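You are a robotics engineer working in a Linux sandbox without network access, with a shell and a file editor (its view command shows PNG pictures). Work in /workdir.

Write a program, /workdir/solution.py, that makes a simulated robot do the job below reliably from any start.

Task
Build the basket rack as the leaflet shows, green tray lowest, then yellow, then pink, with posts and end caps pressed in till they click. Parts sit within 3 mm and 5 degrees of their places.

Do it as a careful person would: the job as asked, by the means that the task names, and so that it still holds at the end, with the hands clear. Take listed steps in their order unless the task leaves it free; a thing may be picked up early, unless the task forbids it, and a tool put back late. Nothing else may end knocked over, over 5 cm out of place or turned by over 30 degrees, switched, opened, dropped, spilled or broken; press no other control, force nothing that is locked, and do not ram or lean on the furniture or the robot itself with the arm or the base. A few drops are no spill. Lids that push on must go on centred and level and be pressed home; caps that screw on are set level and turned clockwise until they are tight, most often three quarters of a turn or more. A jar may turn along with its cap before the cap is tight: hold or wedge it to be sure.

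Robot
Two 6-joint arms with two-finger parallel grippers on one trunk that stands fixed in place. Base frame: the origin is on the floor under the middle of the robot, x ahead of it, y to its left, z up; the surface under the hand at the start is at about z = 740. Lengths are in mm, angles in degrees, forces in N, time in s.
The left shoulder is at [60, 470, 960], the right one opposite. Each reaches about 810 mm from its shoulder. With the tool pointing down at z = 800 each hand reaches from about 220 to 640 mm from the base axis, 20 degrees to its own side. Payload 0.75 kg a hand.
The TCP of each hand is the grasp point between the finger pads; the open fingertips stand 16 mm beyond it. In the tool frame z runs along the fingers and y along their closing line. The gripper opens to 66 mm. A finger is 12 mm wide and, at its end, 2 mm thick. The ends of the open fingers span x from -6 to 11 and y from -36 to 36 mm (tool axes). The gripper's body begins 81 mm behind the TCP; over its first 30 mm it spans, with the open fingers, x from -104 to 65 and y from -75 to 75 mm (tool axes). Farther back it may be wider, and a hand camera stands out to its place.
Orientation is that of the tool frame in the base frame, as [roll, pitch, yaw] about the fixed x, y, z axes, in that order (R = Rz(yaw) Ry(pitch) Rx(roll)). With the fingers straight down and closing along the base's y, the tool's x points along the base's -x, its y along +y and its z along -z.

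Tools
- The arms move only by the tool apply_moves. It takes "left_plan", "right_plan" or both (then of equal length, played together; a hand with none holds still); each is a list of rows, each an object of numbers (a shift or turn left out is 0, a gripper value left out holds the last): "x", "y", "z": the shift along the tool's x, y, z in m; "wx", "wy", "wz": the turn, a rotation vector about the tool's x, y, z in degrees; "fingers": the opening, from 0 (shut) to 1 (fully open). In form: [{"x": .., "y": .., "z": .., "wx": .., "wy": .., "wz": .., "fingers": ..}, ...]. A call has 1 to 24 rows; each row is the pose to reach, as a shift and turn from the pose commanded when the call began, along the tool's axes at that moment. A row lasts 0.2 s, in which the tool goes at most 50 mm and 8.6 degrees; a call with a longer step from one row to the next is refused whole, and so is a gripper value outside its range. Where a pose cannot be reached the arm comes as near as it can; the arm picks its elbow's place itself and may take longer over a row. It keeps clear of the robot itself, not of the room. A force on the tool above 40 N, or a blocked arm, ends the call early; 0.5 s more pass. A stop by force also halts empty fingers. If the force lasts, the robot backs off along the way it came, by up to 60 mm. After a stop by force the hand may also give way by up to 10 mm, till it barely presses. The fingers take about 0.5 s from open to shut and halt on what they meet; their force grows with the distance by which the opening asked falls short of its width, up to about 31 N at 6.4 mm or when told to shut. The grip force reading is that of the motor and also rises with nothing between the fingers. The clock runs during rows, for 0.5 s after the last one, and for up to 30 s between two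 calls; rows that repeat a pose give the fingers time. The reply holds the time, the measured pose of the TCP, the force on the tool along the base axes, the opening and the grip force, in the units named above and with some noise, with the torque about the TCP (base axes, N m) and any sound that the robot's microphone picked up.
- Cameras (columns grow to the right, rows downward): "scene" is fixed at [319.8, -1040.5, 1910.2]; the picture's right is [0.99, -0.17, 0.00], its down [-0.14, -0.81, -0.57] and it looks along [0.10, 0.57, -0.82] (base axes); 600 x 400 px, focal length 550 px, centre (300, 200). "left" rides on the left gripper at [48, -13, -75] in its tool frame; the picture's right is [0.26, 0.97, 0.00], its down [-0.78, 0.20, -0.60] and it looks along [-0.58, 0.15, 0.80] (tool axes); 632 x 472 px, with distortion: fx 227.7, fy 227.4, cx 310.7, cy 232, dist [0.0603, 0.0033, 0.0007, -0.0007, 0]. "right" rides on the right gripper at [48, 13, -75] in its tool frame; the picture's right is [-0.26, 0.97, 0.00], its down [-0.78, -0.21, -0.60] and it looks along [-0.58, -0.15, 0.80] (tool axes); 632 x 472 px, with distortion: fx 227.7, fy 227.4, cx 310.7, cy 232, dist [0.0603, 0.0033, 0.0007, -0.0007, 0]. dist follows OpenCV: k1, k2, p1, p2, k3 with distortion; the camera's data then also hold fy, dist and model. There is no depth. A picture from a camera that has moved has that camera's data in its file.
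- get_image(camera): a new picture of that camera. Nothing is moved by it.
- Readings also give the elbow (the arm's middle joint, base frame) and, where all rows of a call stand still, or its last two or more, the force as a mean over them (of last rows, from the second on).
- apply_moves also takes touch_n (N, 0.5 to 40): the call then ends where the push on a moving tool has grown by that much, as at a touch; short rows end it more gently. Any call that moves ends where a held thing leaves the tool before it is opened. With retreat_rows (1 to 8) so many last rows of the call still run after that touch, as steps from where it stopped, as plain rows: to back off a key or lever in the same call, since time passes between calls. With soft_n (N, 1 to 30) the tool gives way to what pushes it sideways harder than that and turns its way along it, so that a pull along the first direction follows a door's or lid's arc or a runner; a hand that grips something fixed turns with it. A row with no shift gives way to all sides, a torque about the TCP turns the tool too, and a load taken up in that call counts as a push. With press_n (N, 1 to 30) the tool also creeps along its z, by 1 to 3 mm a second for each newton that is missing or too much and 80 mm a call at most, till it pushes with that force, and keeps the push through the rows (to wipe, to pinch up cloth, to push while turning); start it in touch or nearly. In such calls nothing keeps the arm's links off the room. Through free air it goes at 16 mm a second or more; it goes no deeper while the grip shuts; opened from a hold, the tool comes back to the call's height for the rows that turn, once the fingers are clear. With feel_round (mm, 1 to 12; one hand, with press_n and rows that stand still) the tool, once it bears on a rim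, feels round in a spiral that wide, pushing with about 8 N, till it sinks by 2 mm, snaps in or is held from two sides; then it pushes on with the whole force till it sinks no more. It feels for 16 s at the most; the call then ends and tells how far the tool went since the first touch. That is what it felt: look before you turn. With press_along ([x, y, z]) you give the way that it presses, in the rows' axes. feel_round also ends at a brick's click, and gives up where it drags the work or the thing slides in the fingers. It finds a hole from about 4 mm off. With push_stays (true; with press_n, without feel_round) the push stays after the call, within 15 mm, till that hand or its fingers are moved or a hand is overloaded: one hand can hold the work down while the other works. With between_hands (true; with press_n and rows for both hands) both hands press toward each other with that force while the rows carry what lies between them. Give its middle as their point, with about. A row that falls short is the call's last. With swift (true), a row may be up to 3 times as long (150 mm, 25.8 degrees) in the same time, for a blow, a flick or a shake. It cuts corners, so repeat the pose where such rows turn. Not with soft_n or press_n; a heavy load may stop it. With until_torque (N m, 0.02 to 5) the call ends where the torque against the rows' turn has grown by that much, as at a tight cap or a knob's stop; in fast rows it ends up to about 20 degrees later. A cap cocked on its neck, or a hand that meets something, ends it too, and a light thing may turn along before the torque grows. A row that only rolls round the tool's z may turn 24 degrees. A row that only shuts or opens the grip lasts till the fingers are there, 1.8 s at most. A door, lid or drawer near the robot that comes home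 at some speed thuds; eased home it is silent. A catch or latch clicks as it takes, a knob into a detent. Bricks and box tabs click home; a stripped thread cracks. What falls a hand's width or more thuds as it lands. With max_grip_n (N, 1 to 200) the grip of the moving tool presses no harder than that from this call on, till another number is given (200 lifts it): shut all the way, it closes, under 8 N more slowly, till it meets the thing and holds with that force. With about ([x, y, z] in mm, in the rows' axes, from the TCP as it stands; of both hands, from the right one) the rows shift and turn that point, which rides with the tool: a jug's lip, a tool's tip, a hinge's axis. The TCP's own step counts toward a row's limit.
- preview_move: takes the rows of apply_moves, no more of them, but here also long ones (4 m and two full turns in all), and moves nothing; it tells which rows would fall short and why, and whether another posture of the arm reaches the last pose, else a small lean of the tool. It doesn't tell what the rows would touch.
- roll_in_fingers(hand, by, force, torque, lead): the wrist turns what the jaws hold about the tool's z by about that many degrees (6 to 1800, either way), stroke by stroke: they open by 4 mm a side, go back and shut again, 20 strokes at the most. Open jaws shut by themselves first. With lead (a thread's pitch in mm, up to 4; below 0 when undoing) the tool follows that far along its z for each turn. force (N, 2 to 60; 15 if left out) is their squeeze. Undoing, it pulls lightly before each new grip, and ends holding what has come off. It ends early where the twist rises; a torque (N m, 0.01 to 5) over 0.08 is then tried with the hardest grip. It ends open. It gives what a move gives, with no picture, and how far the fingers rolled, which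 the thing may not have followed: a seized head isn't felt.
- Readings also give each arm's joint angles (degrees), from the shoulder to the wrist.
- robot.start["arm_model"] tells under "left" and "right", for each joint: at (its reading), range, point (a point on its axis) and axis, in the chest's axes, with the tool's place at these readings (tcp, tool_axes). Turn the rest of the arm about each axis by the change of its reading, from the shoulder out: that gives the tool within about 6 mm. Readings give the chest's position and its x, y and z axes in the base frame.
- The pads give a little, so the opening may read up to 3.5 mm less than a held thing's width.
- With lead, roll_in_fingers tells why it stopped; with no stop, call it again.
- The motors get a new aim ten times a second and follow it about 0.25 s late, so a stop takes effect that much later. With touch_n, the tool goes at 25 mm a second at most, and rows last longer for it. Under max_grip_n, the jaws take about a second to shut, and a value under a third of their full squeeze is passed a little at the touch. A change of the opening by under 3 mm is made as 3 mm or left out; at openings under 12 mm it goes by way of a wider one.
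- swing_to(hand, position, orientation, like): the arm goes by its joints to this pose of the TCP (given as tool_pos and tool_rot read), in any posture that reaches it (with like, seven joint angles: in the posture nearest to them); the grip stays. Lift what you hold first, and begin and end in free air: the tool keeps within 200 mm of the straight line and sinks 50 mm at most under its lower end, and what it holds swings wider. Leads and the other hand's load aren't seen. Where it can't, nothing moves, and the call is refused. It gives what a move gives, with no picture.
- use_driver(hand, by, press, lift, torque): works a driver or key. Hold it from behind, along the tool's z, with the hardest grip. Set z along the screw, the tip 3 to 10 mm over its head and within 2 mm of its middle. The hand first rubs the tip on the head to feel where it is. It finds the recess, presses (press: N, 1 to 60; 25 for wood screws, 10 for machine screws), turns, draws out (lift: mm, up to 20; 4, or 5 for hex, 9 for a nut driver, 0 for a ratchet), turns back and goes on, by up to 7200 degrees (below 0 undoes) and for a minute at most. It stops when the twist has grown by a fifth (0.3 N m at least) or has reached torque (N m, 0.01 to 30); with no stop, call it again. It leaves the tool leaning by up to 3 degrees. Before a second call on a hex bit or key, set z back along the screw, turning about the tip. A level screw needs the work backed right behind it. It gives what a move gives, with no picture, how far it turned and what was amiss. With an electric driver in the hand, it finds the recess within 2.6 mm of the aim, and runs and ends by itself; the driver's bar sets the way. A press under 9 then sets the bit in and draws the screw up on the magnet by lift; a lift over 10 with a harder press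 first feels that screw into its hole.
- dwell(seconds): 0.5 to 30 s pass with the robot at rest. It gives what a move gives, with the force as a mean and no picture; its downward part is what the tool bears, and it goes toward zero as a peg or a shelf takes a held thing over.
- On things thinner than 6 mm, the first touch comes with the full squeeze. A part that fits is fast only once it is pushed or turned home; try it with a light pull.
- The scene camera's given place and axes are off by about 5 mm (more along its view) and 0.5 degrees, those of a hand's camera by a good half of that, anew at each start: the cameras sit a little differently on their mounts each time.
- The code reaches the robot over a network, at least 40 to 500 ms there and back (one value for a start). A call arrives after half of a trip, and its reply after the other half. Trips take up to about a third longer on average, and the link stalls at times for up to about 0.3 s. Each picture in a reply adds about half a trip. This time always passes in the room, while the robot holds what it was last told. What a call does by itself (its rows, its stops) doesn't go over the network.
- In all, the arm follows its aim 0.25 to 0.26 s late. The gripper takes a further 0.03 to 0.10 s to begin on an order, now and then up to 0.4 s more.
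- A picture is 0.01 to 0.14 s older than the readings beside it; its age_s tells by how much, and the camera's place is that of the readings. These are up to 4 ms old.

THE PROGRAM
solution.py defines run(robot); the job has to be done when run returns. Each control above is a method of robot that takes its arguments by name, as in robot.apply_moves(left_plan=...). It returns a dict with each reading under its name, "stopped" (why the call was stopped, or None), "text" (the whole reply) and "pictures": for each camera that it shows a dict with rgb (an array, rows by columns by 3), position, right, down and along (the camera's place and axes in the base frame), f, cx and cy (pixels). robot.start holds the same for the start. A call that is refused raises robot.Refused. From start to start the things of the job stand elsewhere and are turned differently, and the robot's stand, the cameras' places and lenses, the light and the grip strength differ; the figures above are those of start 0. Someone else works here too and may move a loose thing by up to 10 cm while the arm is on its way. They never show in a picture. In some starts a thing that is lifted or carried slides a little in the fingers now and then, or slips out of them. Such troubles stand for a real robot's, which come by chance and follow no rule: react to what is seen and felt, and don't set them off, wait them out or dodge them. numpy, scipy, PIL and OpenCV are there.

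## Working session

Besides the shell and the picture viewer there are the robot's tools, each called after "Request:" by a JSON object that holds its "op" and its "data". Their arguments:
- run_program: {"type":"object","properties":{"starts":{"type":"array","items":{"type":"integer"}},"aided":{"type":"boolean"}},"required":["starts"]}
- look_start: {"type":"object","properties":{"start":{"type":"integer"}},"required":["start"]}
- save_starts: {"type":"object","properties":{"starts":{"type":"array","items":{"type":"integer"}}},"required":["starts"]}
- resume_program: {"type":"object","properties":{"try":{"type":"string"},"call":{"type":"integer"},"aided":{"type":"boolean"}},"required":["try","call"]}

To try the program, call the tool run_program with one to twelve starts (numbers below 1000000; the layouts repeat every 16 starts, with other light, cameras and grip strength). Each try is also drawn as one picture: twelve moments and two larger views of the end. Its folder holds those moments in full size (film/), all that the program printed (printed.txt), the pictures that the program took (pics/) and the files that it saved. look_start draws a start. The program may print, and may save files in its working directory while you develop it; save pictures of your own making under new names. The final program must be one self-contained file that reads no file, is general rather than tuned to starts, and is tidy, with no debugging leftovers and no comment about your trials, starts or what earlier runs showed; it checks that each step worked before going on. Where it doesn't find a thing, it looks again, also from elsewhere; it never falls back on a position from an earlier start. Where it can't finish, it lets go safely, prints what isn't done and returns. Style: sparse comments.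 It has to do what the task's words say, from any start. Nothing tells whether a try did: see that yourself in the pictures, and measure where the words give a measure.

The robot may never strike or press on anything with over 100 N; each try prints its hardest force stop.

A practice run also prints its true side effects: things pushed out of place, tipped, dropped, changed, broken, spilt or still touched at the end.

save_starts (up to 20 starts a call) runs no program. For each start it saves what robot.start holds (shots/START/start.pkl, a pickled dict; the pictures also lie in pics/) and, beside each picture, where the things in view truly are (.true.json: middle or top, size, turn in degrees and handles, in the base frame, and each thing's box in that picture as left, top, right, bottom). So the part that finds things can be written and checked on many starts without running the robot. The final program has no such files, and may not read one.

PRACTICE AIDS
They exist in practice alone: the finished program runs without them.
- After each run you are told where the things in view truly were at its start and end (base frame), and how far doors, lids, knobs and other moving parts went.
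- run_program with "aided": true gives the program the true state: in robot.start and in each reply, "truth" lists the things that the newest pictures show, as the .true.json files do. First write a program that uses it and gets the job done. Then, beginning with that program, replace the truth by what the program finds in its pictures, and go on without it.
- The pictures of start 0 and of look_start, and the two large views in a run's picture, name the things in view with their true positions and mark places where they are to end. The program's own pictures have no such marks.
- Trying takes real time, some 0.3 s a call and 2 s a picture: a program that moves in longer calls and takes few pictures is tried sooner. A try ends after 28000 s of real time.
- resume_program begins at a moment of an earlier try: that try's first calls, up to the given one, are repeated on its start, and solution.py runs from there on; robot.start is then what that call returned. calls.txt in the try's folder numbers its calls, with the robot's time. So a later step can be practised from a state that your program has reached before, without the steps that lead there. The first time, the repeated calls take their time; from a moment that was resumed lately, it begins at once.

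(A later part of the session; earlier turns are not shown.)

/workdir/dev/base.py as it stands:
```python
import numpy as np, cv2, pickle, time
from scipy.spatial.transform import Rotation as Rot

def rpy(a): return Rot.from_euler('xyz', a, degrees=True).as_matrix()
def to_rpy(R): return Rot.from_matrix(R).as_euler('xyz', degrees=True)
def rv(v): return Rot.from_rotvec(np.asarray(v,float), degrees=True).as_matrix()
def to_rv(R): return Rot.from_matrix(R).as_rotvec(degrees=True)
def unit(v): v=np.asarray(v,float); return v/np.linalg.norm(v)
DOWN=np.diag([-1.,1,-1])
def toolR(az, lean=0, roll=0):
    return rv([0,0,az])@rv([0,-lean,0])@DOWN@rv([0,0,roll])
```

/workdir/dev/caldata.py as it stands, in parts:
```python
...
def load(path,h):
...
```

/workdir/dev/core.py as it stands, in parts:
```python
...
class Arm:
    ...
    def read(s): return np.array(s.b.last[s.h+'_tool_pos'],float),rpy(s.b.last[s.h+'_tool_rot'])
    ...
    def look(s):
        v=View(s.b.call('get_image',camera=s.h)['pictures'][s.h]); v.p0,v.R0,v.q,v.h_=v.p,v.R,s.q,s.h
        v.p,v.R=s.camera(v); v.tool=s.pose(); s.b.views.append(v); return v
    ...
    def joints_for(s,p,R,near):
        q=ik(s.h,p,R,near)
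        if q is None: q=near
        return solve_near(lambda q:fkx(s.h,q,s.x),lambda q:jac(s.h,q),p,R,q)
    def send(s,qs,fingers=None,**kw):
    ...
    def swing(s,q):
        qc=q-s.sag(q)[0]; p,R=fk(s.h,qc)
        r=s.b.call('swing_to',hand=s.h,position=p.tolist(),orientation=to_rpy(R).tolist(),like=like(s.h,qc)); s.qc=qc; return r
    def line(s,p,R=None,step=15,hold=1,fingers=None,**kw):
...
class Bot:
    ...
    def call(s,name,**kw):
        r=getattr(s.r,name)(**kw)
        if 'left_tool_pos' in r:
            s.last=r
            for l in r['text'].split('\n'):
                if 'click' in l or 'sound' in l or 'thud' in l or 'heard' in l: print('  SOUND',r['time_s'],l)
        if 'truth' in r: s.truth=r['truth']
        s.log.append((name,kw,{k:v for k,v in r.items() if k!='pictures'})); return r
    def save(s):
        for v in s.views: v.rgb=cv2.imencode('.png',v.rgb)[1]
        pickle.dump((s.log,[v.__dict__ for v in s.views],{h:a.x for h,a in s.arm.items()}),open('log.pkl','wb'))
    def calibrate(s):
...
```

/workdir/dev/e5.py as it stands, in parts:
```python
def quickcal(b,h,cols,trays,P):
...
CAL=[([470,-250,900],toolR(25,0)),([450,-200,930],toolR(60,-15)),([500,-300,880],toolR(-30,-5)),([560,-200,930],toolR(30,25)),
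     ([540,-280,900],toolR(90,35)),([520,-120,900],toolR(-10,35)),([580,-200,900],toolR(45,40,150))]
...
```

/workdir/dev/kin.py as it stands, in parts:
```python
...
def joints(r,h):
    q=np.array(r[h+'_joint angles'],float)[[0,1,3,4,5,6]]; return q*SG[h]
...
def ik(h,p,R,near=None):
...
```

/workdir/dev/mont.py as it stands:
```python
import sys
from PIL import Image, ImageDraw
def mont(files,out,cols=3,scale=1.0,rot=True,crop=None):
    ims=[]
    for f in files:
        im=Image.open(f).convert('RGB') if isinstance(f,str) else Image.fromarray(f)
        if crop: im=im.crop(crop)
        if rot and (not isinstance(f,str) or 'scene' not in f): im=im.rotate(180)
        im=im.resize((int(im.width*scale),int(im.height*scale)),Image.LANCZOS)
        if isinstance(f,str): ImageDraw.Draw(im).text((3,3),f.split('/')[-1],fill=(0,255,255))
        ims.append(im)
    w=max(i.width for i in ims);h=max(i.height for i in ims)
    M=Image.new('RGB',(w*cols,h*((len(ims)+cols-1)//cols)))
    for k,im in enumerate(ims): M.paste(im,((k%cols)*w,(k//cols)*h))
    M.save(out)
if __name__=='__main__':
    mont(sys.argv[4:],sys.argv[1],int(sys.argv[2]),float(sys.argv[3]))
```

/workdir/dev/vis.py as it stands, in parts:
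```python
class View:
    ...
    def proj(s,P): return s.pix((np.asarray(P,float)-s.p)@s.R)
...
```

View /workdir/start0/pics/000_scene.png

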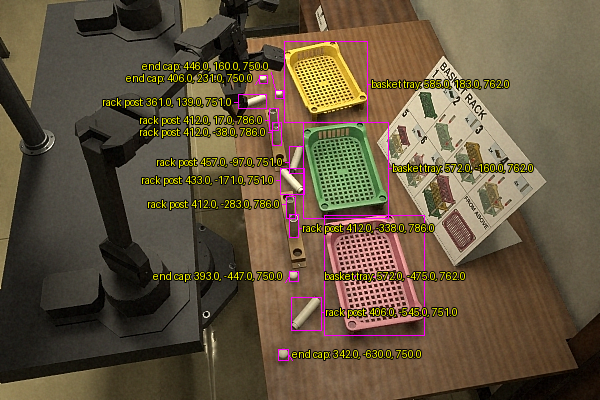

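```bash
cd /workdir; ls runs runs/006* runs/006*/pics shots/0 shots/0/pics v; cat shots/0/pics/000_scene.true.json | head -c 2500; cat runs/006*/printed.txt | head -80
```

```text
runs:
002_start0
003_start0
004_start0
005_start0
005_start12
005_start4
006_start0

runs/006_start0:
calls.txt
film
film.png
pics
printed.txt
solution.py

runs/006_start0/pics:
000_left.json
000_left.png
000_right.json
000_right.png
000_scene.json
000_scene.png
003_right.json
003_right.png
006_right.json
006_right.png
008_right.json
008_right.png
010_right.json
010_right.png
013_right.json
013_right.png
016_right.json
016_right.png
018_right.json
018_right.png
021_right.json
021_right.png
023_right.json
023_right.png
029_right.json
029_right.png
031_right.json
031_right.png
034_right.json
034_right.png
038_right.json
038_right.png
046_right.json
046_right.png
052_right.json
052_right.png
054_right.json
054_right.png
068_right.json
068_right.png

shots/0:
pics
start.pkl

shots/0/pics:
000_left.json
000_left.png
000_left.true.json
000_right.json
000_right.png
000_right.true.json
000_scene.json
000_scene.png
000_scene.true.json

v:
a.png
b.png
scenes0.png
scenes1.png
scenes2.png
scenes3.png
{"time_s": 0.0, "things": [{"name": "basket tray", "centre": [572.0, -160.0, 762.0], "size": [279.0, 175.0, 44.0], "yaw": -90.0, "tilt": 0, "foot_top_z": [740.0, 784.0], "box": [303, 122, 388, 218]}, {"name": "basket tray", "centre": [585.0, 183.0, 762.0], "size": [279.0, 175.0, 44.0], "yaw": -81.0, "tilt": 0, "foot_top_z": [740.0, 784.0], "box": [284, 41, 367, 122]}, {"name": "basket tray", "centre": [572.0, -475.0, 762.0], "size": [279.0, 175.0, 44.0], "yaw": -90.0, "tilt": 0, "foot_top_z": [740.0, 784.0], "box": [324, 215, 424, 335]}, {"name": "rack post", "centre": [361.0, 139.0, 751.0], "size": [21.0, 21.0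, 85.0], "yaw": -162.0, "tilt": 90, "foot_top_z": [740.0, 761.0], "box": [238, 94, 266, 108]}, {"name": "rack post", "centre": [412.0, 17.0, 786.0], "size": [21.0, 21.0, 85.0], "yaw": -90.0, "tilt": 0, "foot_top_z": [744.0, 829.0], "box": [269, 108, 278, 130]}, {"name": "rack post", "centre": [412.0, -38.0, 786.0], "size": [21.0, 21.0, 85.0], "yaw": -90.0, "tilt": 0, "foot_top_z": [744.0, 829.0], "box": [272, 122, 281, 145]}, {"name": "rack post", "centre": [457.0, -97.0, 751.0], "size": [21.0, 21.0, 85.0], "yaw": 66.0, "tilt": 90, "foot_top_z": [740.0, 761.0], "box": [289, 146, 303, 173]}, {"name": "rack post", "centre": [433.0, -171.0, 751.0], "size": [21.0, 21.0, 85.0], "yaw": -63.0, "tilt": 90, "foot_top_z": [740.0, 761.0], "box": [280, 168, 304, 194]}, {"name": "rack post", "centre": [412.0, -283.0, 786.0], "size": [21.0, 21.0, 85.0], "yaw": -90.0, "tilt": 0, "foot_top_z": [744.0, 829.0], "box": [286, 196, 295, 218]}, {"name": "rack post", "centre": [412.0, -338.0, 786.0], "size": [21.0, 21.0, 85.0], "yaw": -90.0, "tilt": 0, "foot_top_z": [744.0, 829.0], "box": [289, 214, 298, 237]}, {"name": "rack post", "centre": [406.0, -545.0, 751.0], "size": [21.0, 21.0, 85.0], "yaw": -138.0, "tilt": 90, "foot_top_z": [740.0, 761.0], "box": [291, 297, 321, 330]}, {"name": "end cap", "centre": [406.0, 231.0, 750.0], "size": [22.0, 22.0, 21.0], "yaw": -120.0, "tilt": 0, "foot_top_z": [740.0, 761.0], "box": [259, 75, 267, 83]}, {"name": "end cap", "centre": [446.0, 160.0, 750.0], "size": [22.0, 22.0, 21.0], "yaw": 107.0, "tilt": 0, "foot_top_z": [740.0, 761.0], "box": [275, 90, 283, 98]}, {"name": "end cap", "centre": [393.0, -447.0, 750.0], "size": [22.0, 22.0, 21.0], "yaw": -100.0, "tilt": 0, "foot_top_z": [740.0, 761.0], "box": [289, 271, 298, 281]}, {"name": "end cap", "centre":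 [342.0, -630.0, 750.0], "size": [22.0, 22.0, 21.0], "yaw": 91.0, "tilt": 0, "fcal rms [0.1 0.1 0.2 0.1 0.2 0. ] [[ 577.3 -166.3  -90.6]
 [ 594.7  177.5  -81.8]
 [ 573.9 -481.6  -90.6]]
[-0.2  0.2  0.2 -1.4 -0.5  1.9  0.7 -3.3  3.1  0.3 -0.1  0.1 -0.   0.   1.3 -0.2 -0.3  0.1  0.7  0.   0. ]
   servo 0 [-0.4  0.   0.1] [-0.4 -0.1  0.6]
   servo 0 [1.3 2.1 1.1] [-0.  -0.1  0.1]
   servo 1 [1.5 1.3 0.9] [ 0.4 -0.3 -0.1]
   servo 2 [-0.9 -1.1 -1. ] [-0.2  0.1 -0.1]
   servo 3 [ 0.2 -0.4 -0.1] [-0.   0.  -0.3]
time_s: 34.7
left_tool_pos: [299.9, 399.4, 1019.5]
left_tool_rot: [-180.0, 9.7, 179.9]
left_force: [1.2, -0.2, -0.1]
left_mean force: [0.66, -0.36, 0.06]
left_torque: [0.02, 0.02, 0.04]
left_gripper_width: 66.1
left_grasp_force: 0.0
left_joint angles: [18.9, -26.3, 0.0, 123.7, -3.2, 73.4, 19.5]
left_elbow: [-14.9, 496.0, 1255.1]
right_tool_pos: [417.0, -290.0, 811.2]
right_tool_rot: [-178.9, 44.7, -179.1]
right_force: [-0.1, 0.0, -0.4]
right_mean force: [-0.25, -0.3, -0.09]
right_torque: [-0.02, -0.02, -0.02]
right_gripper_width: 19.1
right_grasp_force: 31.3
right_joint angles: [40.0, 19.0, 0.0, 135.6, -111.1, 29.4, 144.1]
right_elbow: [177.9, -371.2, 1223.9]
right joints allow a turn about the tool's z of: [30.0, -320.0]
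chest position: [-0.1, 0.1, 959.9]
chest axes: [[1.0, 0.0, 0.0], [0.0, 1.0, 0.0], [0.0, 0.0, 1.0]]
[ 502.  -291.7  784. ]
   servo 0 [-0.6 -0.4 -0.6] [-0.2  0.2 -0.1]
   servo 1 [1.8 0.3 1.1] [ 0.2 -0.2 -0. ]
   servo 2 [ 0.6  0.2 -0.1] [-0. -0. -0.]
   servo 0 [-0.8  0.4 -0.1] [0.  0.1 0.3]
   servo 1 [-0.8  1.  -1. ] [-0.1  0.2 -0.1]
   servo 2 [-0.9  0.1 -1.3] [-0.1  0.3 -0.2]
   servo 3 [0.5 0.5 0.7] [ 0.2 -0.2  0. ]
   servo 4 [-0.2 -0.1 -0.2] [-0.1  0.1  0.2]
   servo 0 [ 0.1 -0.7  1.1] [-0.2 -0.2  0. ]
   servo 1 [-1.  -0.4 -2.3] [ 0.   0.3 -0.1]
   servo 2 [ 0.1  0.2 -1.3] [-0.2  0.2  0.3]
   servo 3 [ 0.3  0.2 -0.5] [-0.  -0.2  0.2]
[ 2.8  0.  -0.4] [-1.5 -1.4  8.4]
3 [ 3.1  0.  -0.5] [-0.6 -0.2 14.4] [0.07, 0.12, 0.01] [-0.2 -0.9 -0.8  0.3  0.5 -0.9] 19.1
6 [ 3.5 -0.4 -0.7] [ 1.2 -1.  18.9] [0.05, 0.08, 0.06] [-0.2 -1.6 -1.2 -1.3  1.   0.8] 19.1
9 [ 2.9 -0.5 -1.7] [ 1.8 -0.2 23.8] [0.02, -0.06, -0.07] [-0.2 -2.5 -1.7 -0.5  1.  -0.5] 18.9
12 [-14.1  -3.7 -33.2] [-0.8  1.9 10.5] [-0.06, -0.01, 0.01] [ 0.3 -0.6 -0.7 -0.2  0.5 -0.4] 16.0
15 [-25.8  -9.6 -53.4] [1.1 0.2 2.6] [-0.07, -0.02, 0.06] [ 0.2  0.4 -0.1  0.2 -0.  -0.4] 15.8
18 [-30.6 -12.7 -61.4] [1.4 2.2 1.5] [0.02, -0.1, -0.09] [ 0.   0.3 -0.3  0.6 -0.2 -0.7] 15.8
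21 [-30.5 -13.2 -62.3] [4.5 2.7 7.8] [0.06, -0.03, -0.12] [ 0.  -0.4 -0.7 -0.2  0.1 -0.2] 15.8
24 [-29.9 -13.1 -62.7] [ 6.9  2.6 15.8] [0.09, 0.08, -0.07] [-0.1 -1.1 -1.2 -1.4  0.2  0.6] 15.8
27 [-30.2 -14.1 -62.8] [ 8.7  2.8 18.3] [0.21, 0.08, -0.17] [-0.1 -1.9 -1.9 -0.3  0.5 -0.1] 15.8
30 [-30.1 -14.  -62.9] [ 8.7  4.1 23.4] [0.05, 0.27, -0.2] [-0.1 -2.7 -2.4 -0.8  0.7 -0.2] 15.8
33 [-31.5 -14.3 -67.6] [13.   5.2 24.3] [0.13, 0.12, -0.34] [-0.2 -3.  -2.7 -2.   0.8  1.2] 15.7
Traceback (most recent call last):
  File "solution.py", line 292, in run
    a.send([q0+dq*.5,q0,q0]); print(a.pose()[0]-H-[0,0,g],a.force())
    ~~~~~~^^^^^^^^^^^^^^^^^^
  File "solution.py", line 204, in send
    r=s.b.call('apply_moves',**{h+'_plan':rows},**kw); s.qc=q.copy()
  File "solution.py", line 236, in call
    r=getattr(s.r,name)(**kw)
Refused: row 1 steps farther than a row can; nothing moved
```

```bash
cd /workdir; P=runs/006_start0/pics; python3 dev/mont.py v/a.png 2 1.3 $P/029_right.png $P/034_right.png $P/046_right.png $P/054_right.png; ls runs/*/ | head -60; python3 - <<'E'
import json,glob
for s in range(16):
    t=json.load(open(f'/workdir/shots/{s}/pics/000_scene.true.json'))['things']
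    names={}
    for x in t: names.setdefault(x['name'],[]).append(x)
    print(s,{k:len(v) for k,v in names.items()})
t=json.load(open(f'/workdir/shots/0/pics/000_scene.true.json'))['things']
for x in t[14:]: print(x)
E
```

```text
runs/002_start0/:
calls.txt
film
film.png
log.pkl
pics
printed.txt
solution.py

runs/003_start0/:
calls.txt
film
film.png
log.pkl
pics
printed.txt
solution.py

runs/004_start0/:
calls.txt
film
film.png
log.pkl
pics
printed.txt
solution.py

runs/005_start0/:
calls.txt
film
film.png
log.pkl
pics
printed.txt
solution.py

runs/005_start12/:
calls.txt
film
film.png
log.pkl
pics
printed.txt
solution.py

runs/005_start4/:
calls.txt
film
film.png
log.pkl
pics
printed.txt
solution.py

runs/006_start0/:
calls.txt
film
film.png
pics
printed.txt
0 {'basket tray': 3, 'rack post': 8, 'end cap': 4}
1 {'basket tray': 3, 'rack post': 8, 'end cap': 4, 'leaflet': 1}
2 {'basket tray': 3, 'rack post': 8, 'end cap': 4}
3 {'basket tray': 3, 'rack post': 8, 'end cap': 4, 'leaflet': 1}
4 {'basket tray': 3, 'rack post': 8, 'end cap': 4}
5 {'basket tray': 3, 'rack post': 8, 'end cap': 4}
6 {'basket tray': 3, 'rack post': 8, 'end cap': 4}
7 {'basket tray': 3, 'rack post': 8, 'end cap': 4}
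8 {'basket tray': 3, 'rack post': 8, 'end cap': 4}
9 {'basket tray': 3, 'rack post': 8, 'end cap': 4}
10 {'basket tray': 3, 'rack post': 8, 'end cap': 4}
11 {'basket tray': 3, 'rack post': 8, 'end cap': 4}
12 {'basket tray': 3, 'rack post': 8, 'end cap': 4}
13 {'basket tray': 3, 'rack post': 8, 'end cap': 4}
14 {'basket tray': 3, 'rack post': 8, 'end cap': 4}
15 {'basket tray': 3, 'rack post': 8, 'end cap': 4}
{'name': 'end cap', 'centre': [342.0, -630.0, 750.0], 'size': [22.0, 22.0, 21.0], 'yaw': 91.0, 'tilt': 0, 'foot_top_z': [740.0, 761.0], 'box': [278, 349, 288, 360]}
```

View /workdir/v/a.png

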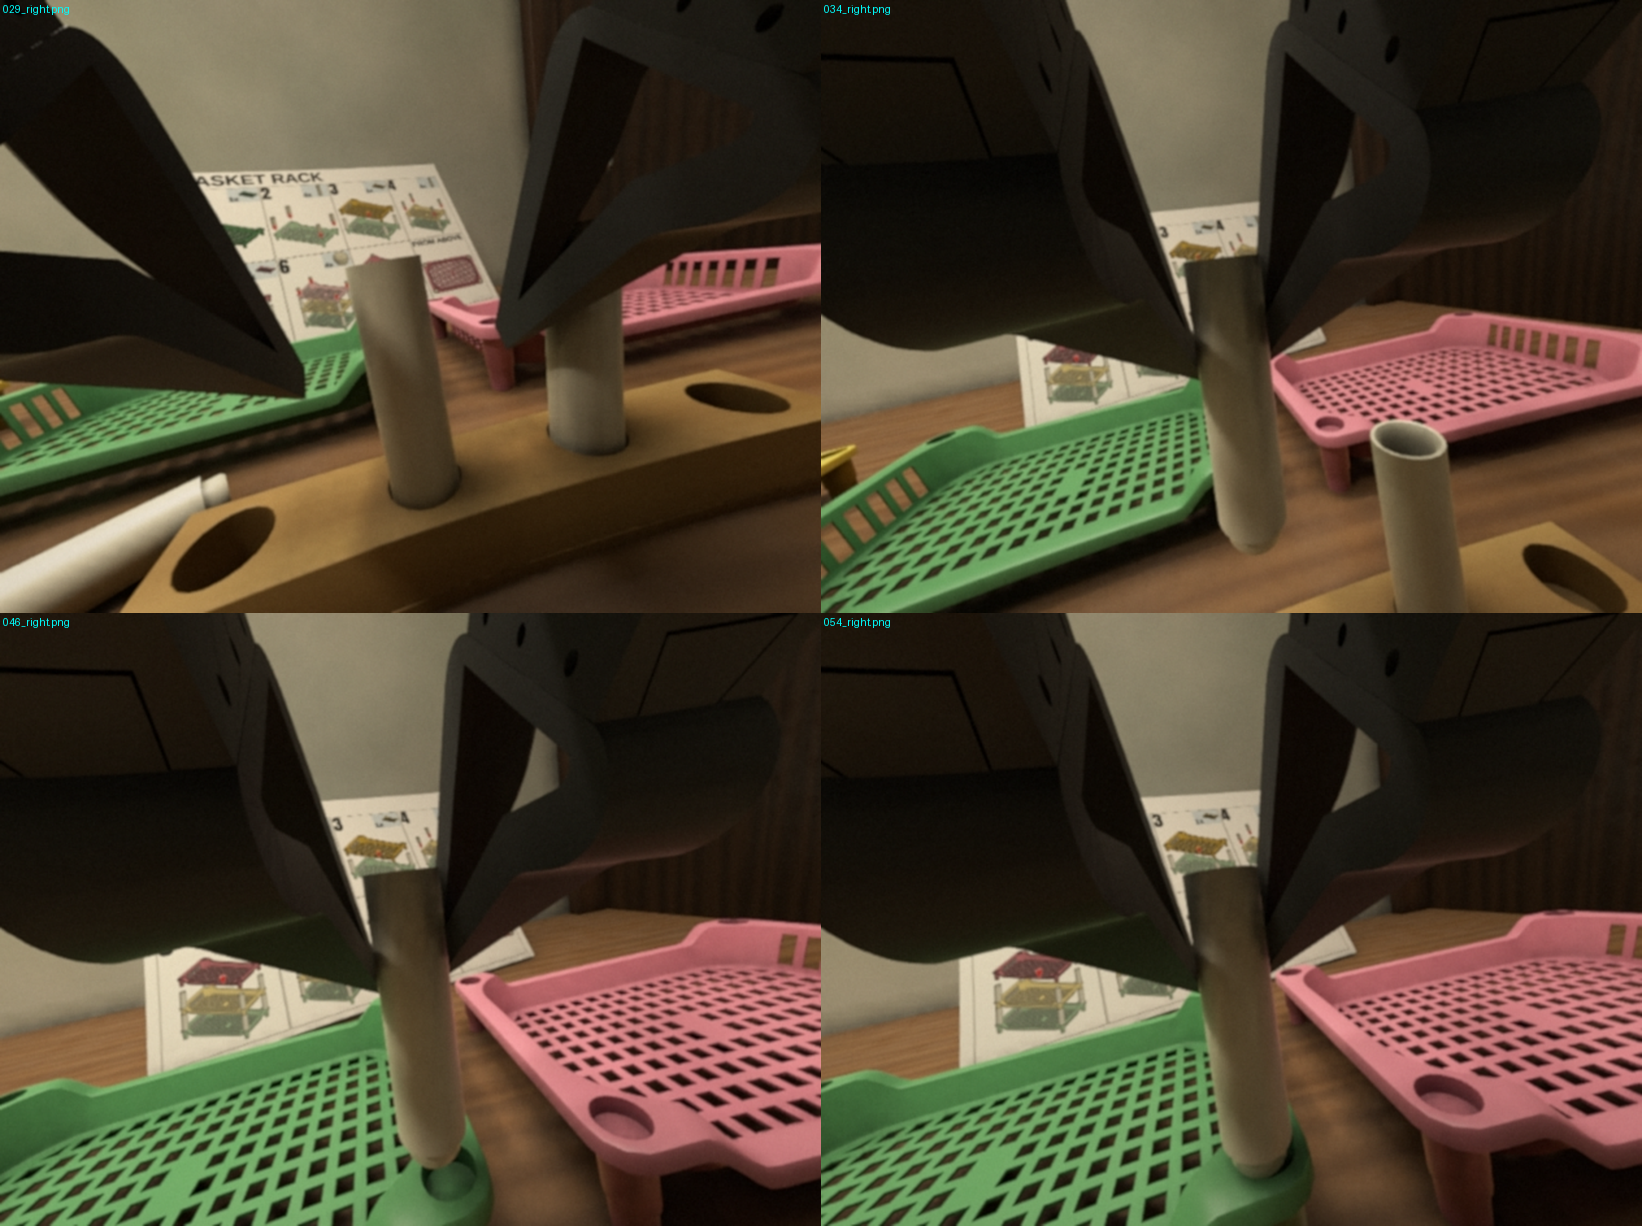

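```bash
cd /workdir; cat > dev/e6.py <<'E'
def run(robot):
    np.set_printoptions(precision=1,suppress=True,linewidth=170)
    b=Bot(robot); a=b.arm['right']; l=b.arm['left']
    b.trays=[np.array([572,-160,-90.]),np.array([585,183,-81.]),np.array([572,-475,-90.])]
    l.swing(ik('left',[300,400,1020],toolR(0,10)))
    quickcal(b,'right',['green','yellow','pink'],b.trays,CAL)
    b.calibrate(); print(a.x)
    off=np.array([3,-6.5,0])
    def go(p,R):
        a.swing(a.joints_for(np.array(p,float),R,ik('right',p,R)))
    # staircase
    go([500,-290,900],toolR(0,45))
    q0=a.qc.copy()
    for k in list(range(1,16))+list(range(14,-12,-1))+list(range(-10,1)):
        a.send([q0+np.array([.07,.1,.12,.07,.07,.07])*k])
    for k in range(3): b.call('dwell',seconds=3)
    # lying post close-ups
    for p,R in [([406,-545,850],toolR(0,0)),([406,-545,790],toolR(0,0)),([406,-545,790],toolR(-48,0)),([440,-520,790],toolR(-48,0)),([380,-580,790],toolR(-48,0)),([380,-580,790],toolR(30,0)),([380,-580,850],toolR(0,0)),
                ([342,-630,850],toolR(-30,0)),([342,-630,783],toolR(-30,0)),([365,-642,783],toolR(-30,0)),([350,-634,790],toolR(-30,25)),([350,-634,870],toolR(-30,25)),
                ([412,-338,900],toolR(0,0)),([450,-338,870],toolR(0,0)),([470,-338,860],toolR(0,0)),([500,-349,830],toolR(0,0)),([540,-349,810],toolR(0,0))]:
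        a.line(np.array(p)+off,R,step=30); a.look()
    b.save()
E
cat dev/base.py dev/kin.py dev/vis.py dev/grid.py dev/core.py > /tmp/h.py; sed -n '1,/^def run/p' dev/e5.py | head -n -1 > dev/cal0.py; cat /tmp/h.py dev/cal0.py dev/e6.py > solution.py
```

```text
(no output)
```

Request:
{"op": "run_program", "data": {"starts": [0], "aided": true}}

```text
start 0: the program ran to its end; ended at 128 s after 105 calls; force stops 0; side effects: none; picture: runs/007_start0/film.png
truly, at the start (base frame, mm): basket tray middle [572.0, -160.0, 762.0], turned -90.0 degrees; basket tray middle [585.0, 183.0, 762.0], turned -81.0 degrees; basket tray middle [572.0, -475.0, 762.0], turned -90.0 degrees; rack post middle [361.0, 139.0, 751.0], turned -162.0 degrees; rack post middle [412.0, 17.0, 786.0], turned -90.0 degrees; rack post middle [412.0, -38.0, 786.0], turned -90.0 degrees; rack post middle [457.0, -97.0, 751.0], turned 66.0 degrees; rack post middle [433.0, -171.0, 751.0], turned -63.0 degrees; rack post middle [412.0, -283.0, 786.0], turned -90.0 degrees; rack post middle [412.0, -338.0, 786.0], turned -90.0 degrees; rack post middle [406.0, -545.0, 751.0], turned -138.0 degrees; end cap middle [406.0, 231.0, 750.0], turned -120.0 degrees; end cap middle [446.0, 160.0, 750.0], turned 107.0 degrees; end cap middle [393.0, -447.0, 750.0], turned -100.0 degrees; end cap middle [342.0, -630.0, 750.0], turned 91.0 degrees
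truly, at the end (base frame, mm): basket tray middle [572.0, -160.0, 762.0], turned -90.0 degrees; basket tray middle [585.0, 183.0, 762.0], turned -81.0 degrees; basket tray middle [572.0, -475.0, 762.0], turned -90.0 degrees; rack post middle [361.0, 139.0, 751.0], turned -162.0 degrees; rack post middle [412.0, 17.0, 786.0], turned -90.0 degrees; rack post middle [412.0, -38.0, 786.0], turned -90.0 degrees; rack post middle [457.0, -97.0, 751.0], turned 66.0 degrees; rack post middle [433.0, -171.0, 751.0], turned -63.0 degrees; rack post middle [412.0, -283.0, 786.0], turned -90.0 degrees; rack post middle [412.0, -338.0, 786.0], turned -90.0 degrees; rack post middle [406.0, -545.0, 751.0], turned -138.0 degrees; end cap middle [406.0, 231.0, 750.0], turned -120.0 degrees; end cap middle [446.0, 160.0, 750.0], turned 107.0 degrees; end cap middle [393.0, -447.0, 750.0], turned -100.0 degrees; end cap middle [342.0, -630.0, 750.0], turned 91.0 degrees; leaflet middle [827.0, -257.0, 873.0], turned -78.0 degrees
cal rms [0.1 0.1 0.4 0.1 0.1 0.1] [[ 576.6 -165.   -90.5]
 [ 593.2  178.9  -81.7]
 [ 574.  -480.3  -90.5]]
[-0.   0.1  0.3 -1.4 -0.5  1.8  0.8 -3.3  3.2  0.3 -0.1  0.1 -0.  -0.   1.2 -0.2 -0.3  0.2  1.2  0.   0. ]
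```

```bash
cd /workdir; cat dev/all.py; ls runs/007_start0/pics | grep png | tr '\n' ' '; python3 - <<'E'
import sys; sys.path.insert(0,'dev')
exec(open('/tmp/h.py').read())
import matplotlib; matplotlib.use('Agg'); import matplotlib.pyplot as plt
E
python3 dev/mont.py v/a.png 4 0.75 $(ls runs/007_start0/pics/*right.png | tail -17 | grep -v -e xxx | awk 'NR==2||NR==3||NR==4||NR==5||NR==6||NR==9||NR==10||NR==11||NR==14||NR==15||NR==16||NR==17')
```

```text
for _f in ('lib0','kin','vis','grid'): exec(open(f'/workdir/dev/{_f}.py').read())
import sys; sys.path.insert(0,'/workdir/dev'); from mont import mont
np.set_printoptions(precision=2,suppress=True,linewidth=170)
000_left.png 000_right.png 000_scene.png 003_right.png 006_right.png 008_right.png 010_right.png 013_right.png 015_right.png 018_right.png 088_right.png 090_right.png 093_right.png 095_right.png 097_right.png 100_right.png 102_right.png 105_right.png 107_right.png 109_right.png 112_right.png 114_right.png 116_right.png 119_right.png 121_right.png 123_right.png 125_right.png Traceback (most recent call last):
  File "<stdin>", line 3, in <module>
ModuleNotFoundError: No module named 'matplotlib'
```

View /workdir/v/a.png

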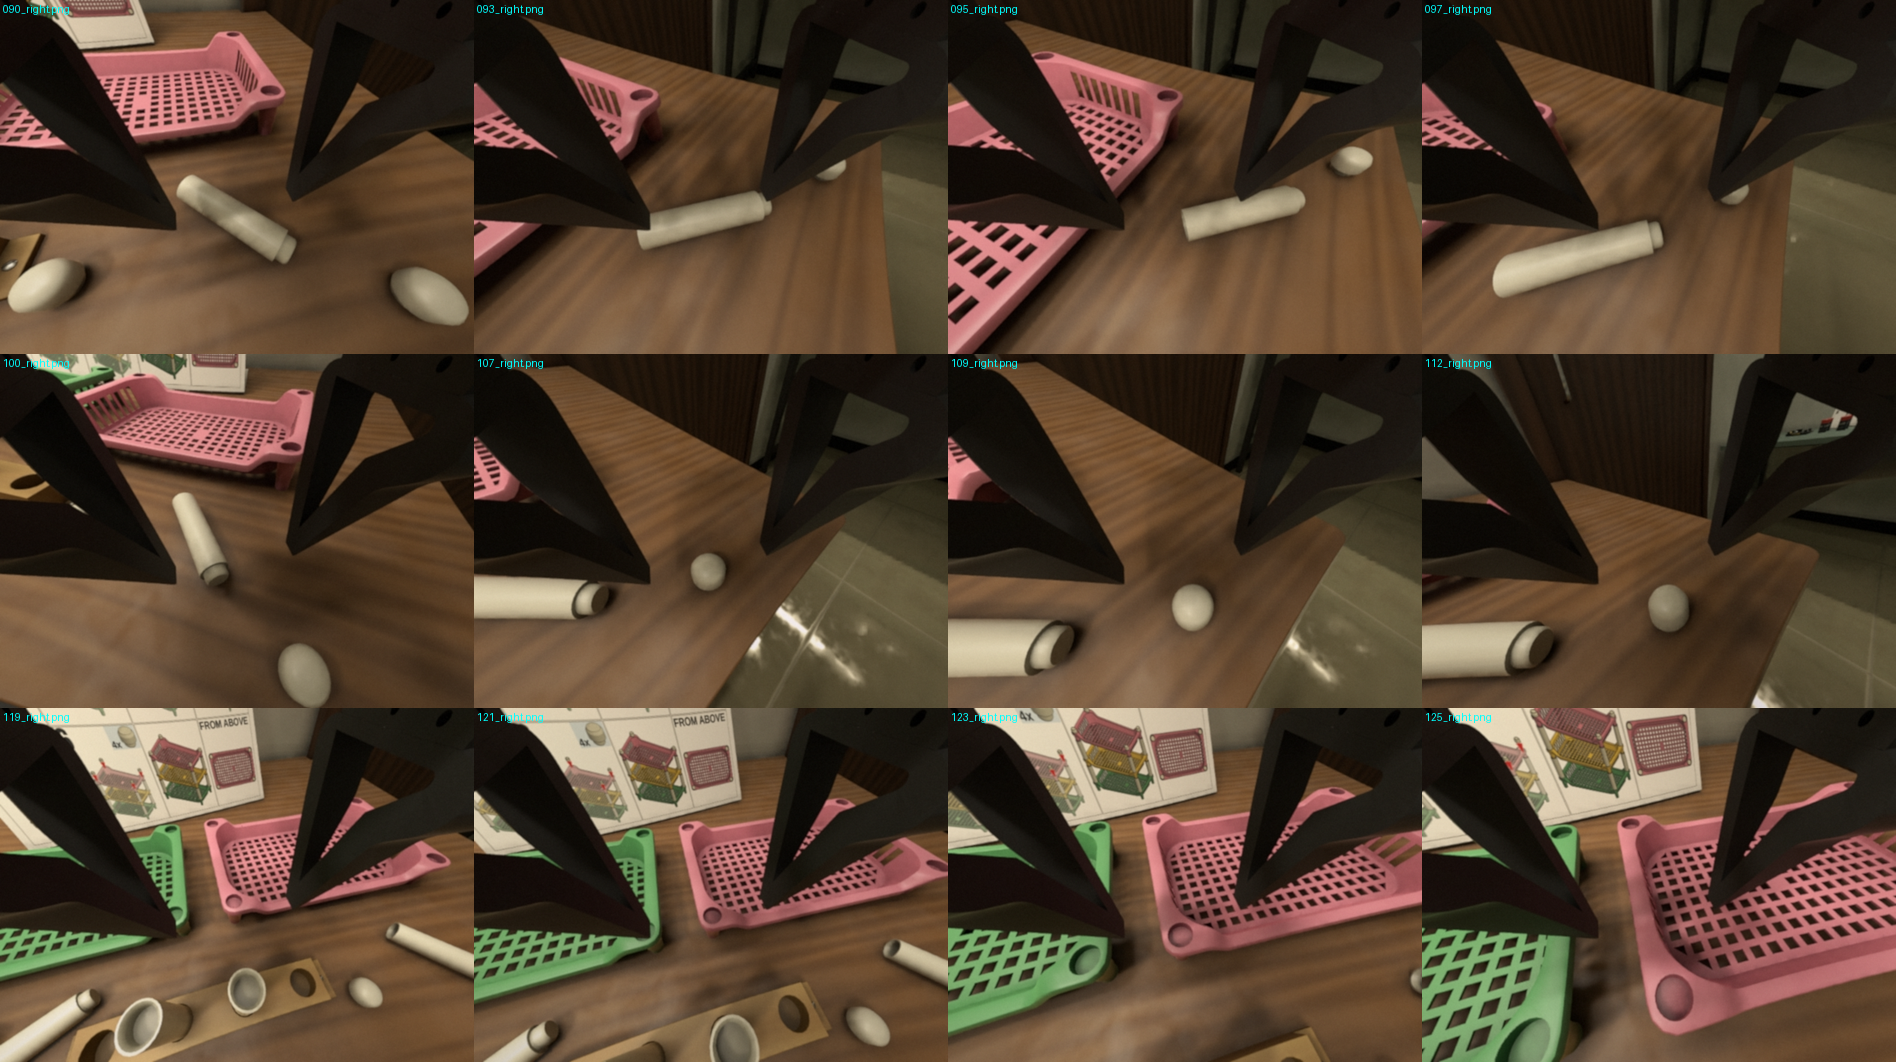

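```bash
cd /workdir; cat > dev/all.py <<'E'
for _f in ('base','kin','vis','grid','core'): exec(open(f'/workdir/dev/{_f}.py').read())
import sys; sys.path.insert(0,'/workdir/dev'); from mont import mont
np.set_printoptions(precision=2,suppress=True,linewidth=170)
def load(run):
    import glob
    log,vs,X=pickle.load(open(glob.glob(f'/workdir/runs/{run}*/log.pkl')[0],'rb'))[:3]
    V=[]
    for d in vs:
        v=View.__new__(View); v.__dict__.update(d); v.rgb=cv2.imdecode(v.rgb,1); V.append(v)
    return log,V,X
E
python3 - <<'E'
exec(open('/workdir/dev/all.py').read())
log,V,X=load('007')
rows=[r for n,k,r in log if n in('apply_moves','dwell')]
ks=list(range(1,16))+list(range(14,-12,-1))+list(range(-10,1))+[0,0,0]
print(rows[0]['right_tool_pos'],rows[0]['right_joint angles'],rows[0]['right_tool_rot'],rows[0]['right_elbow'])
q0=None
for k,r in zip(ks,rows):
    q=joints(r,'right'); qi=ik('right',np.array(r['right_tool_pos']),rpy(r['right_tool_rot']),q)
    if q0 is None: q0=q; qi0=qi; p0=np.array(r['right_tool_pos'])
    print(k,r['time_s'],(np.array([.07,.1,.12,.07,.07,.07])*k),(qi-qi0),np.array(r['right_tool_pos'])-p0,r['right_force'])
E
```

```text
[500.2, -292.6, 895.4] [30.8, 13.2, 0.0, 118.6, -69.5, 22.9, 90.9] [-179.3, 44.3, -179.7] [169.1, -405.1, 1238.2]
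1 25.1 [0.07 0.1  0.12 0.07 0.07 0.07] [0. 0. 0. 0. 0. 0.] [0. 0. 0.] [3.3, 1.2, -1.1]
2 26.2 [0.14 0.2  0.24 0.14 0.14 0.14] [ 0.17 -0.01  0.13  0.76 -0.01 -0.83] [-1.9  0.9 -1.4] [1.3, 1.3, -2.3]
3 27.1 [0.21 0.3  0.36 0.21 0.21 0.21] [ 0.18 -0.02  0.21  0.09 -0.01  0.04] [-1.7  0.8 -1.2] [2.0, 1.5, -0.3]
4 28.1 [0.28 0.4  0.48 0.28 0.28 0.28] [ 0.21 -0.01  0.27  1.5   0.18 -1.  ] [-3.5  0.1 -2.9] [1.4, 1.3, -1.4]
5 29.1 [0.35 0.5  0.6  0.35 0.35 0.35] [ 0.35 -0.06  0.49  0.88  0.28 -0.41] [-4.4  0.2 -3.2] [2.2, 1.2, -0.2]
6 30.1 [0.42 0.6  0.72 0.42 0.42 0.42] [ 0.39 -0.01  0.53  1.17  0.31 -0.48] [-5.1  0.2 -4.2] [0.9, -0.5, -1.9]
7 31.0 [0.49 0.7  0.84 0.49 0.49 0.49] [ 0.51 -0.05  0.56  1.46  0.57 -0.58] [-5.9  0.2 -4.3] [0.7, 0.2, 0.7]
8 32.0 [0.56 0.8  0.96 0.56 0.56 0.56] [ 0.67 -0.05  0.91  0.47  0.45  0.58] [-7.2  0.7 -5.4] [0.7, 0.8, 0.8]
9 33.0 [0.63 0.9  1.08 0.63 0.63 0.63] [ 0.69 -0.02  0.95  0.58  0.54  0.73] [-7.6  0.4 -6. ] [1.3, 0.3, 1.1]
10 34.1 [0.7 1.  1.2 0.7 0.7 0.7] [ 0.72 -0.03  1.03  1.97  0.93 -0.51] [-9.5 -1.  -7.6] [0.4, -0.5, 1.5]
11 35.1 [0.77 1.1  1.32 0.77 0.77 0.77] [ 0.92 -0.02  1.33  0.32  0.89  1.2 ] [-10.   -0.3  -7.9] [0.8, -0.1, 1.4]
12 36.1 [0.84 1.2  1.44 0.84 0.84 0.84] [1.01 0.03 1.32 1.51 1.19 0.25] [-11.5  -0.7  -9.3] [-1.0, -1.0, 0.9]
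13 37.0 [0.91 1.3  1.56 0.91 0.91 0.91] [1.1  0.13 1.41 0.87 1.12 0.91] [-11.7  -0.1 -10. ] [0.6, 0.8, 1.2]
14 38.0 [0.98 1.4  1.68 0.98 0.98 0.98] [1.12 0.12 1.73 1.19 1.2  0.52] [-13.8  -1.3 -12.1] [-0.8, -1.6, 0.6]
15 39.0 [1.05 1.5  1.8  1.05 1.05 1.05] [1.2  0.15 1.77 1.31 1.13 0.72] [-14.4  -0.6 -12.7] [0.7, -1.8, 1.8]
14 39.9 [0.98 1.4  1.68 0.98 0.98 0.98] [1.26 0.16 1.82 1.44 1.27 0.8 ] [-15.   -0.9 -13.2] [-1.1, -1.2, 0.7]
13 40.9 [0.91 1.3  1.56 0.91 0.91 0.91] [1.23 0.15 1.81 1.71 1.22 0.16] [-15.1  -0.9 -13.3] [-0.9, -0.6, 0.8]
12 41.9 [0.84 1.2  1.44 0.84 0.84 0.84] [1.25 0.18 1.77 1.72 1.21 0.  ] [-15.   -0.6 -13.3] [-2.4, 0.0, -0.7]
11 42.8 [0.77 1.1  1.32 0.77 0.77 0.77] [ 1.28  0.22  1.61  2.46  1.27 -0.7 ] [-15.1  -0.1 -13.4] [-1.7, -0.9, 0.0]
10 43.8 [0.7 1.  1.2 0.7 0.7 0.7] [ 1.24  0.25  1.59  1.41  0.81 -0.11] [-13.8   1.3 -12.6] [-0.7, 0.3, -0.3]
9 45.0 [0.63 0.9  1.08 0.63 0.63 0.63] [ 1.19  0.23  1.42  2.03  0.78 -0.87] [-13.4   1.6 -12.1] [-1.0, -0.3, -0.4]
8 45.9 [0.56 0.8  0.96 0.56 0.56 0.56] [ 1.14  0.22  1.44  2.02  0.64 -0.89] [-13.3   1.6 -12.1] [-0.9, 1.0, -0.5]
7 46.9 [0.49 0.7  0.84 0.49 0.49 0.49] [ 1.12  0.19  1.36  0.99  0.71 -0.29] [-11.7   1.6 -10.4] [1.0, 0.2, -0.9]
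6 47.8 [0.42 0.6  0.72 0.42 0.42 0.42] [ 1.12  0.22  1.22  0.99  0.68 -0.18] [-11.    2.1  -9.8] [-1.0, -0.5, -1.5]
5 48.8 [0.35 0.5  0.6  0.35 0.35 0.35] [ 0.83  0.23  1.18  1.29  0.4  -0.46] [-10.2   1.  -10. ] [-0.5, 0.3, -2.2]
4 49.8 [0.28 0.4  0.48 0.28 0.28 0.28] [ 0.72  0.15  1.08  1.4   0.19 -0.92] [-9.4  1.3 -8.9] [1.2, 0.4, -1.7]
3 50.7 [0.21 0.3  0.36 0.21 0.21 0.21] [ 0.72  0.15  0.95  1.7   0.24 -1.03] [-9.   1.5 -8.4] [-0.8, 0.7, -1.8]
2 51.9 [0.14 0.2  0.24 0.14 0.14 0.14] [ 0.67  0.11  0.89 -0.39  0.12  0.7 ] [-6.4  1.9 -5.8] [1.8, 2.2, -2.5]
1 52.9 [0.07 0.1  0.12 0.07 0.07 0.07] [ 0.56 -0.08  0.82  0.44  0.1  -0.18] [-6.3  1.4 -4.6] [0.3, 0.2, -3.5]
0 53.8 [0. 0. 0. 0. 0. 0.] [ 0.57 -0.19  0.65  0.8   0.11 -0.81] [-5.7  2.1 -3. ] [0.9, 1.4, -1.4]
-1 54.8 [-0.07 -0.1  -0.12 -0.07 -0.07 -0.07] [ 0.46 -0.3   0.54  1.01  0.01 -1.17] [-4.9  2.  -1.7] [0.6, 0.1, -1.6]
-2 55.8 [-0.14 -0.2  -0.24 -0.14 -0.14 -0.14] [ 0.45 -0.38  0.43  1.15  0.04 -1.29] [-4.4  2.2 -0.6] [-0.1, 0.5, -2.6]
-3 56.7 [-0.21 -0.3  -0.36 -0.21 -0.21 -0.21] [ 0.44 -0.52  0.24  1.65  0.12 -1.81] [-3.7  2.5  1.3] [-0.6, 0.9, -2.6]
-4 57.7 [-0.28 -0.4  -0.48 -0.28 -0.28 -0.28] [ 0.32 -0.51  0.14  0.3   0.03 -0.83] [-1.5  2.2  3.1] [0.6, 0.6, -0.6]
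-5 58.7 [-0.35 -0.5  -0.6  -0.35 -0.35 -0.35] [ 0.28 -0.67  0.23  0.18 -0.14 -0.62] [-1.6  2.3  3.9] [-0.6, -0.3, -2.7]
-6 59.6 [-0.42 -0.6  -0.72 -0.42 -0.42 -0.42] [ 0.12 -0.87  0.    0.62 -0.05 -1.15] [-0.2  1.6  6.5] [0.6, 1.0, -2.2]
-7 60.6 [-0.49 -0.7  -0.84 -0.49 -0.49 -0.49] [ 0.05 -0.97 -0.29  1.22 -0.18 -2.11] [1.  2.4 8.5] [0.1, 1.9, -1.7]
-8 61.6 [-0.56 -0.8  -0.96 -0.56 -0.56 -0.56] [ 0.04 -1.03 -0.27  0.28 -0.26 -1.54] [1.9 2.6 9.8] [1.4, 1.1, -1.1]
-9 62.5 [-0.63 -0.9  -1.08 -0.63 -0.63 -0.63] [ 0.03 -1.02 -0.57  0.91 -0.12 -2.09] [ 2.8  2.9 10.9] [-0.4, 0.4, -2.4]
-10 63.5 [-0.7 -1.  -1.2 -0.7 -0.7 -0.7] [-0.05 -1.18 -0.57  1.05 -0.22 -2.34] [ 3.1  2.7 12.2] [-0.3, 0.3, -2.9]
-11 64.5 [-0.77 -1.1  -1.32 -0.77 -0.77 -0.77] [-0.08 -1.31 -0.65 -0.05 -0.29 -1.62] [ 4.7  3.  14.8] [1.1, 1.1, -1.6]
-10 65.4 [-0.7 -1.  -1.2 -0.7 -0.7 -0.7] [-0.16 -1.33 -0.64  0.   -0.53 -1.52] [ 4.9  3.2 14.9] [1.3, 2.0, -0.6]
-9 66.4 [-0.63 -0.9  -1.08 -0.63 -0.63 -0.63] [-0.16 -1.3  -0.73 -0.14 -0.51 -1.4 ] [ 5.4  3.4 15.3] [1.7, 0.7, -1.5]
-8 67.4 [-0.56 -0.8  -0.96 -0.56 -0.56 -0.56] [-0.18 -1.36 -0.63  0.55 -0.26 -1.49] [ 4.4  2.1 14.5] [1.1, 1.0, -1.4]
-7 68.3 [-0.49 -0.7  -0.84 -0.49 -0.49 -0.49] [-0.17 -1.37 -0.61  0.01 -0.26 -0.99] [ 4.8  2.1 15. ] [2.7, 0.5, -0.6]
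-6 69.3 [-0.42 -0.6  -0.72 -0.42 -0.42 -0.42] [-0.13 -1.36 -0.44 -1.17 -0.19  0.21] [ 4.9  1.7 15. ] [2.7, 2.0, 0.9]
-5 70.2 [-0.35 -0.5  -0.6  -0.35 -0.35 -0.35] [-0.15 -1.38 -0.42 -0.15 -0.02 -0.47] [ 3.9  0.9 14. ] [1.7, 0.2, -0.2]
-4 71.2 [-0.28 -0.4  -0.48 -0.28 -0.28 -0.28] [-0.09 -1.42 -0.13 -0.93 -0.08  0.17] [ 3.1  0.7 13.4] [2.0, 0.7, 0.4]
-3 72.2 [-0.21 -0.3  -0.36 -0.21 -0.21 -0.21] [ 0.11 -1.38 -0.11 -0.81  0.06  0.43] [ 2.2  1.7 12.8] [0.4, 0.3, -1.0]
-2 73.2 [-0.14 -0.2  -0.24 -0.14 -0.14 -0.14] [ 0.1  -1.35  0.08 -0.54 -0.15  0.33] [ 1.   1.8 11.1] [0.8, 0.2, 0.6]
-1 74.4 [-0.07 -0.1  -0.12 -0.07 -0.07 -0.07] [ 0.18 -1.36  0.21 -0.02  0.23  0.02] [-0.4  0.7  9.9] [0.7, -0.1, 0.5]
0 75.4 [0. 0. 0. 0. 0. 0.] [ 0.17 -1.39  0.35 -0.28 -0.06  0.15] [-0.8  1.2  9.5] [0.5, -0.3, 1.1]
0 79.2 [0. 0. 0. 0. 0. 0.] [ 0.2  -1.34  0.39 -0.22  0.    0.22] [-1.2  1.1  8.8] [0.8, -0.6, 0.9]
0 82.9 [0. 0. 0. 0. 0. 0.] [ 0.22 -1.32  0.43 -0.09  0.02  0.06] [-1.6  1.   8.3] [0.6, 0.5, 0.7]
0 86.7 [0. 0. 0. 0. 0. 0.] [ 0.23 -1.29  0.5  -0.32 -0.01  0.32] [-1.8  1.   7.8] [0.3, -0.2, 0.6]
```

```bash
cd /workdir; python3 - <<'E'
exec(open('/workdir/dev/all.py').read())
log,V,X=load('007')
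print(len(V))
# virtual pinhole zooms
def zoom(v,P,half=30,k=8,up=(0,0,1)):
    d=unit(P-v.p); r=unit(np.cross(d,up)); u=np.cross(r,d)
    A,B=np.meshgrid(np.arange(-half,half,1/k),np.arange(half,-half,-1/k))
    px=v.proj(P+A[...,None]*r+B[...,None]*u).astype(np.float32)
    im=cv2.remap(v.rgb,px[...,0],px[...,1],cv2.INTER_CUBIC)
    im=np.clip(im.astype(float)*1.3,0,255).astype(np.uint8)
    for t in range(-half,half,5):
        c=int((t+half)*k); im[:8+8*(t==0),c]=255; im[c,:8+8*(t==0)]=255
    return im
off=np.array([0,-4,0])
S=np.array([406-30,-545-27,750.5])+off
ims=[zoom(V[7+i],S,24,8) for i in (1,4,8,9)]
ims+=[zoom(V[7+i],np.array([342,-630,750.])+off,24,8) for i in (3,10)]+[zoom(V[7+i],np.array([393,-447,750.])+off,24,8) for i in (6,7)]
ims+=[zoom(V[7+13],np.array([414,-343,829.]),24,8),zoom(V[7+13],np.array([414,-288,829.]),24,8),zoom(V[7+16],np.array([502,-290,784.]),24,8),zoom(V[7+16],np.array([502,-354,784.]),24,8)]
mont(ims,'v/a.png',4,1,rot=False)
E
```

```text
24
```

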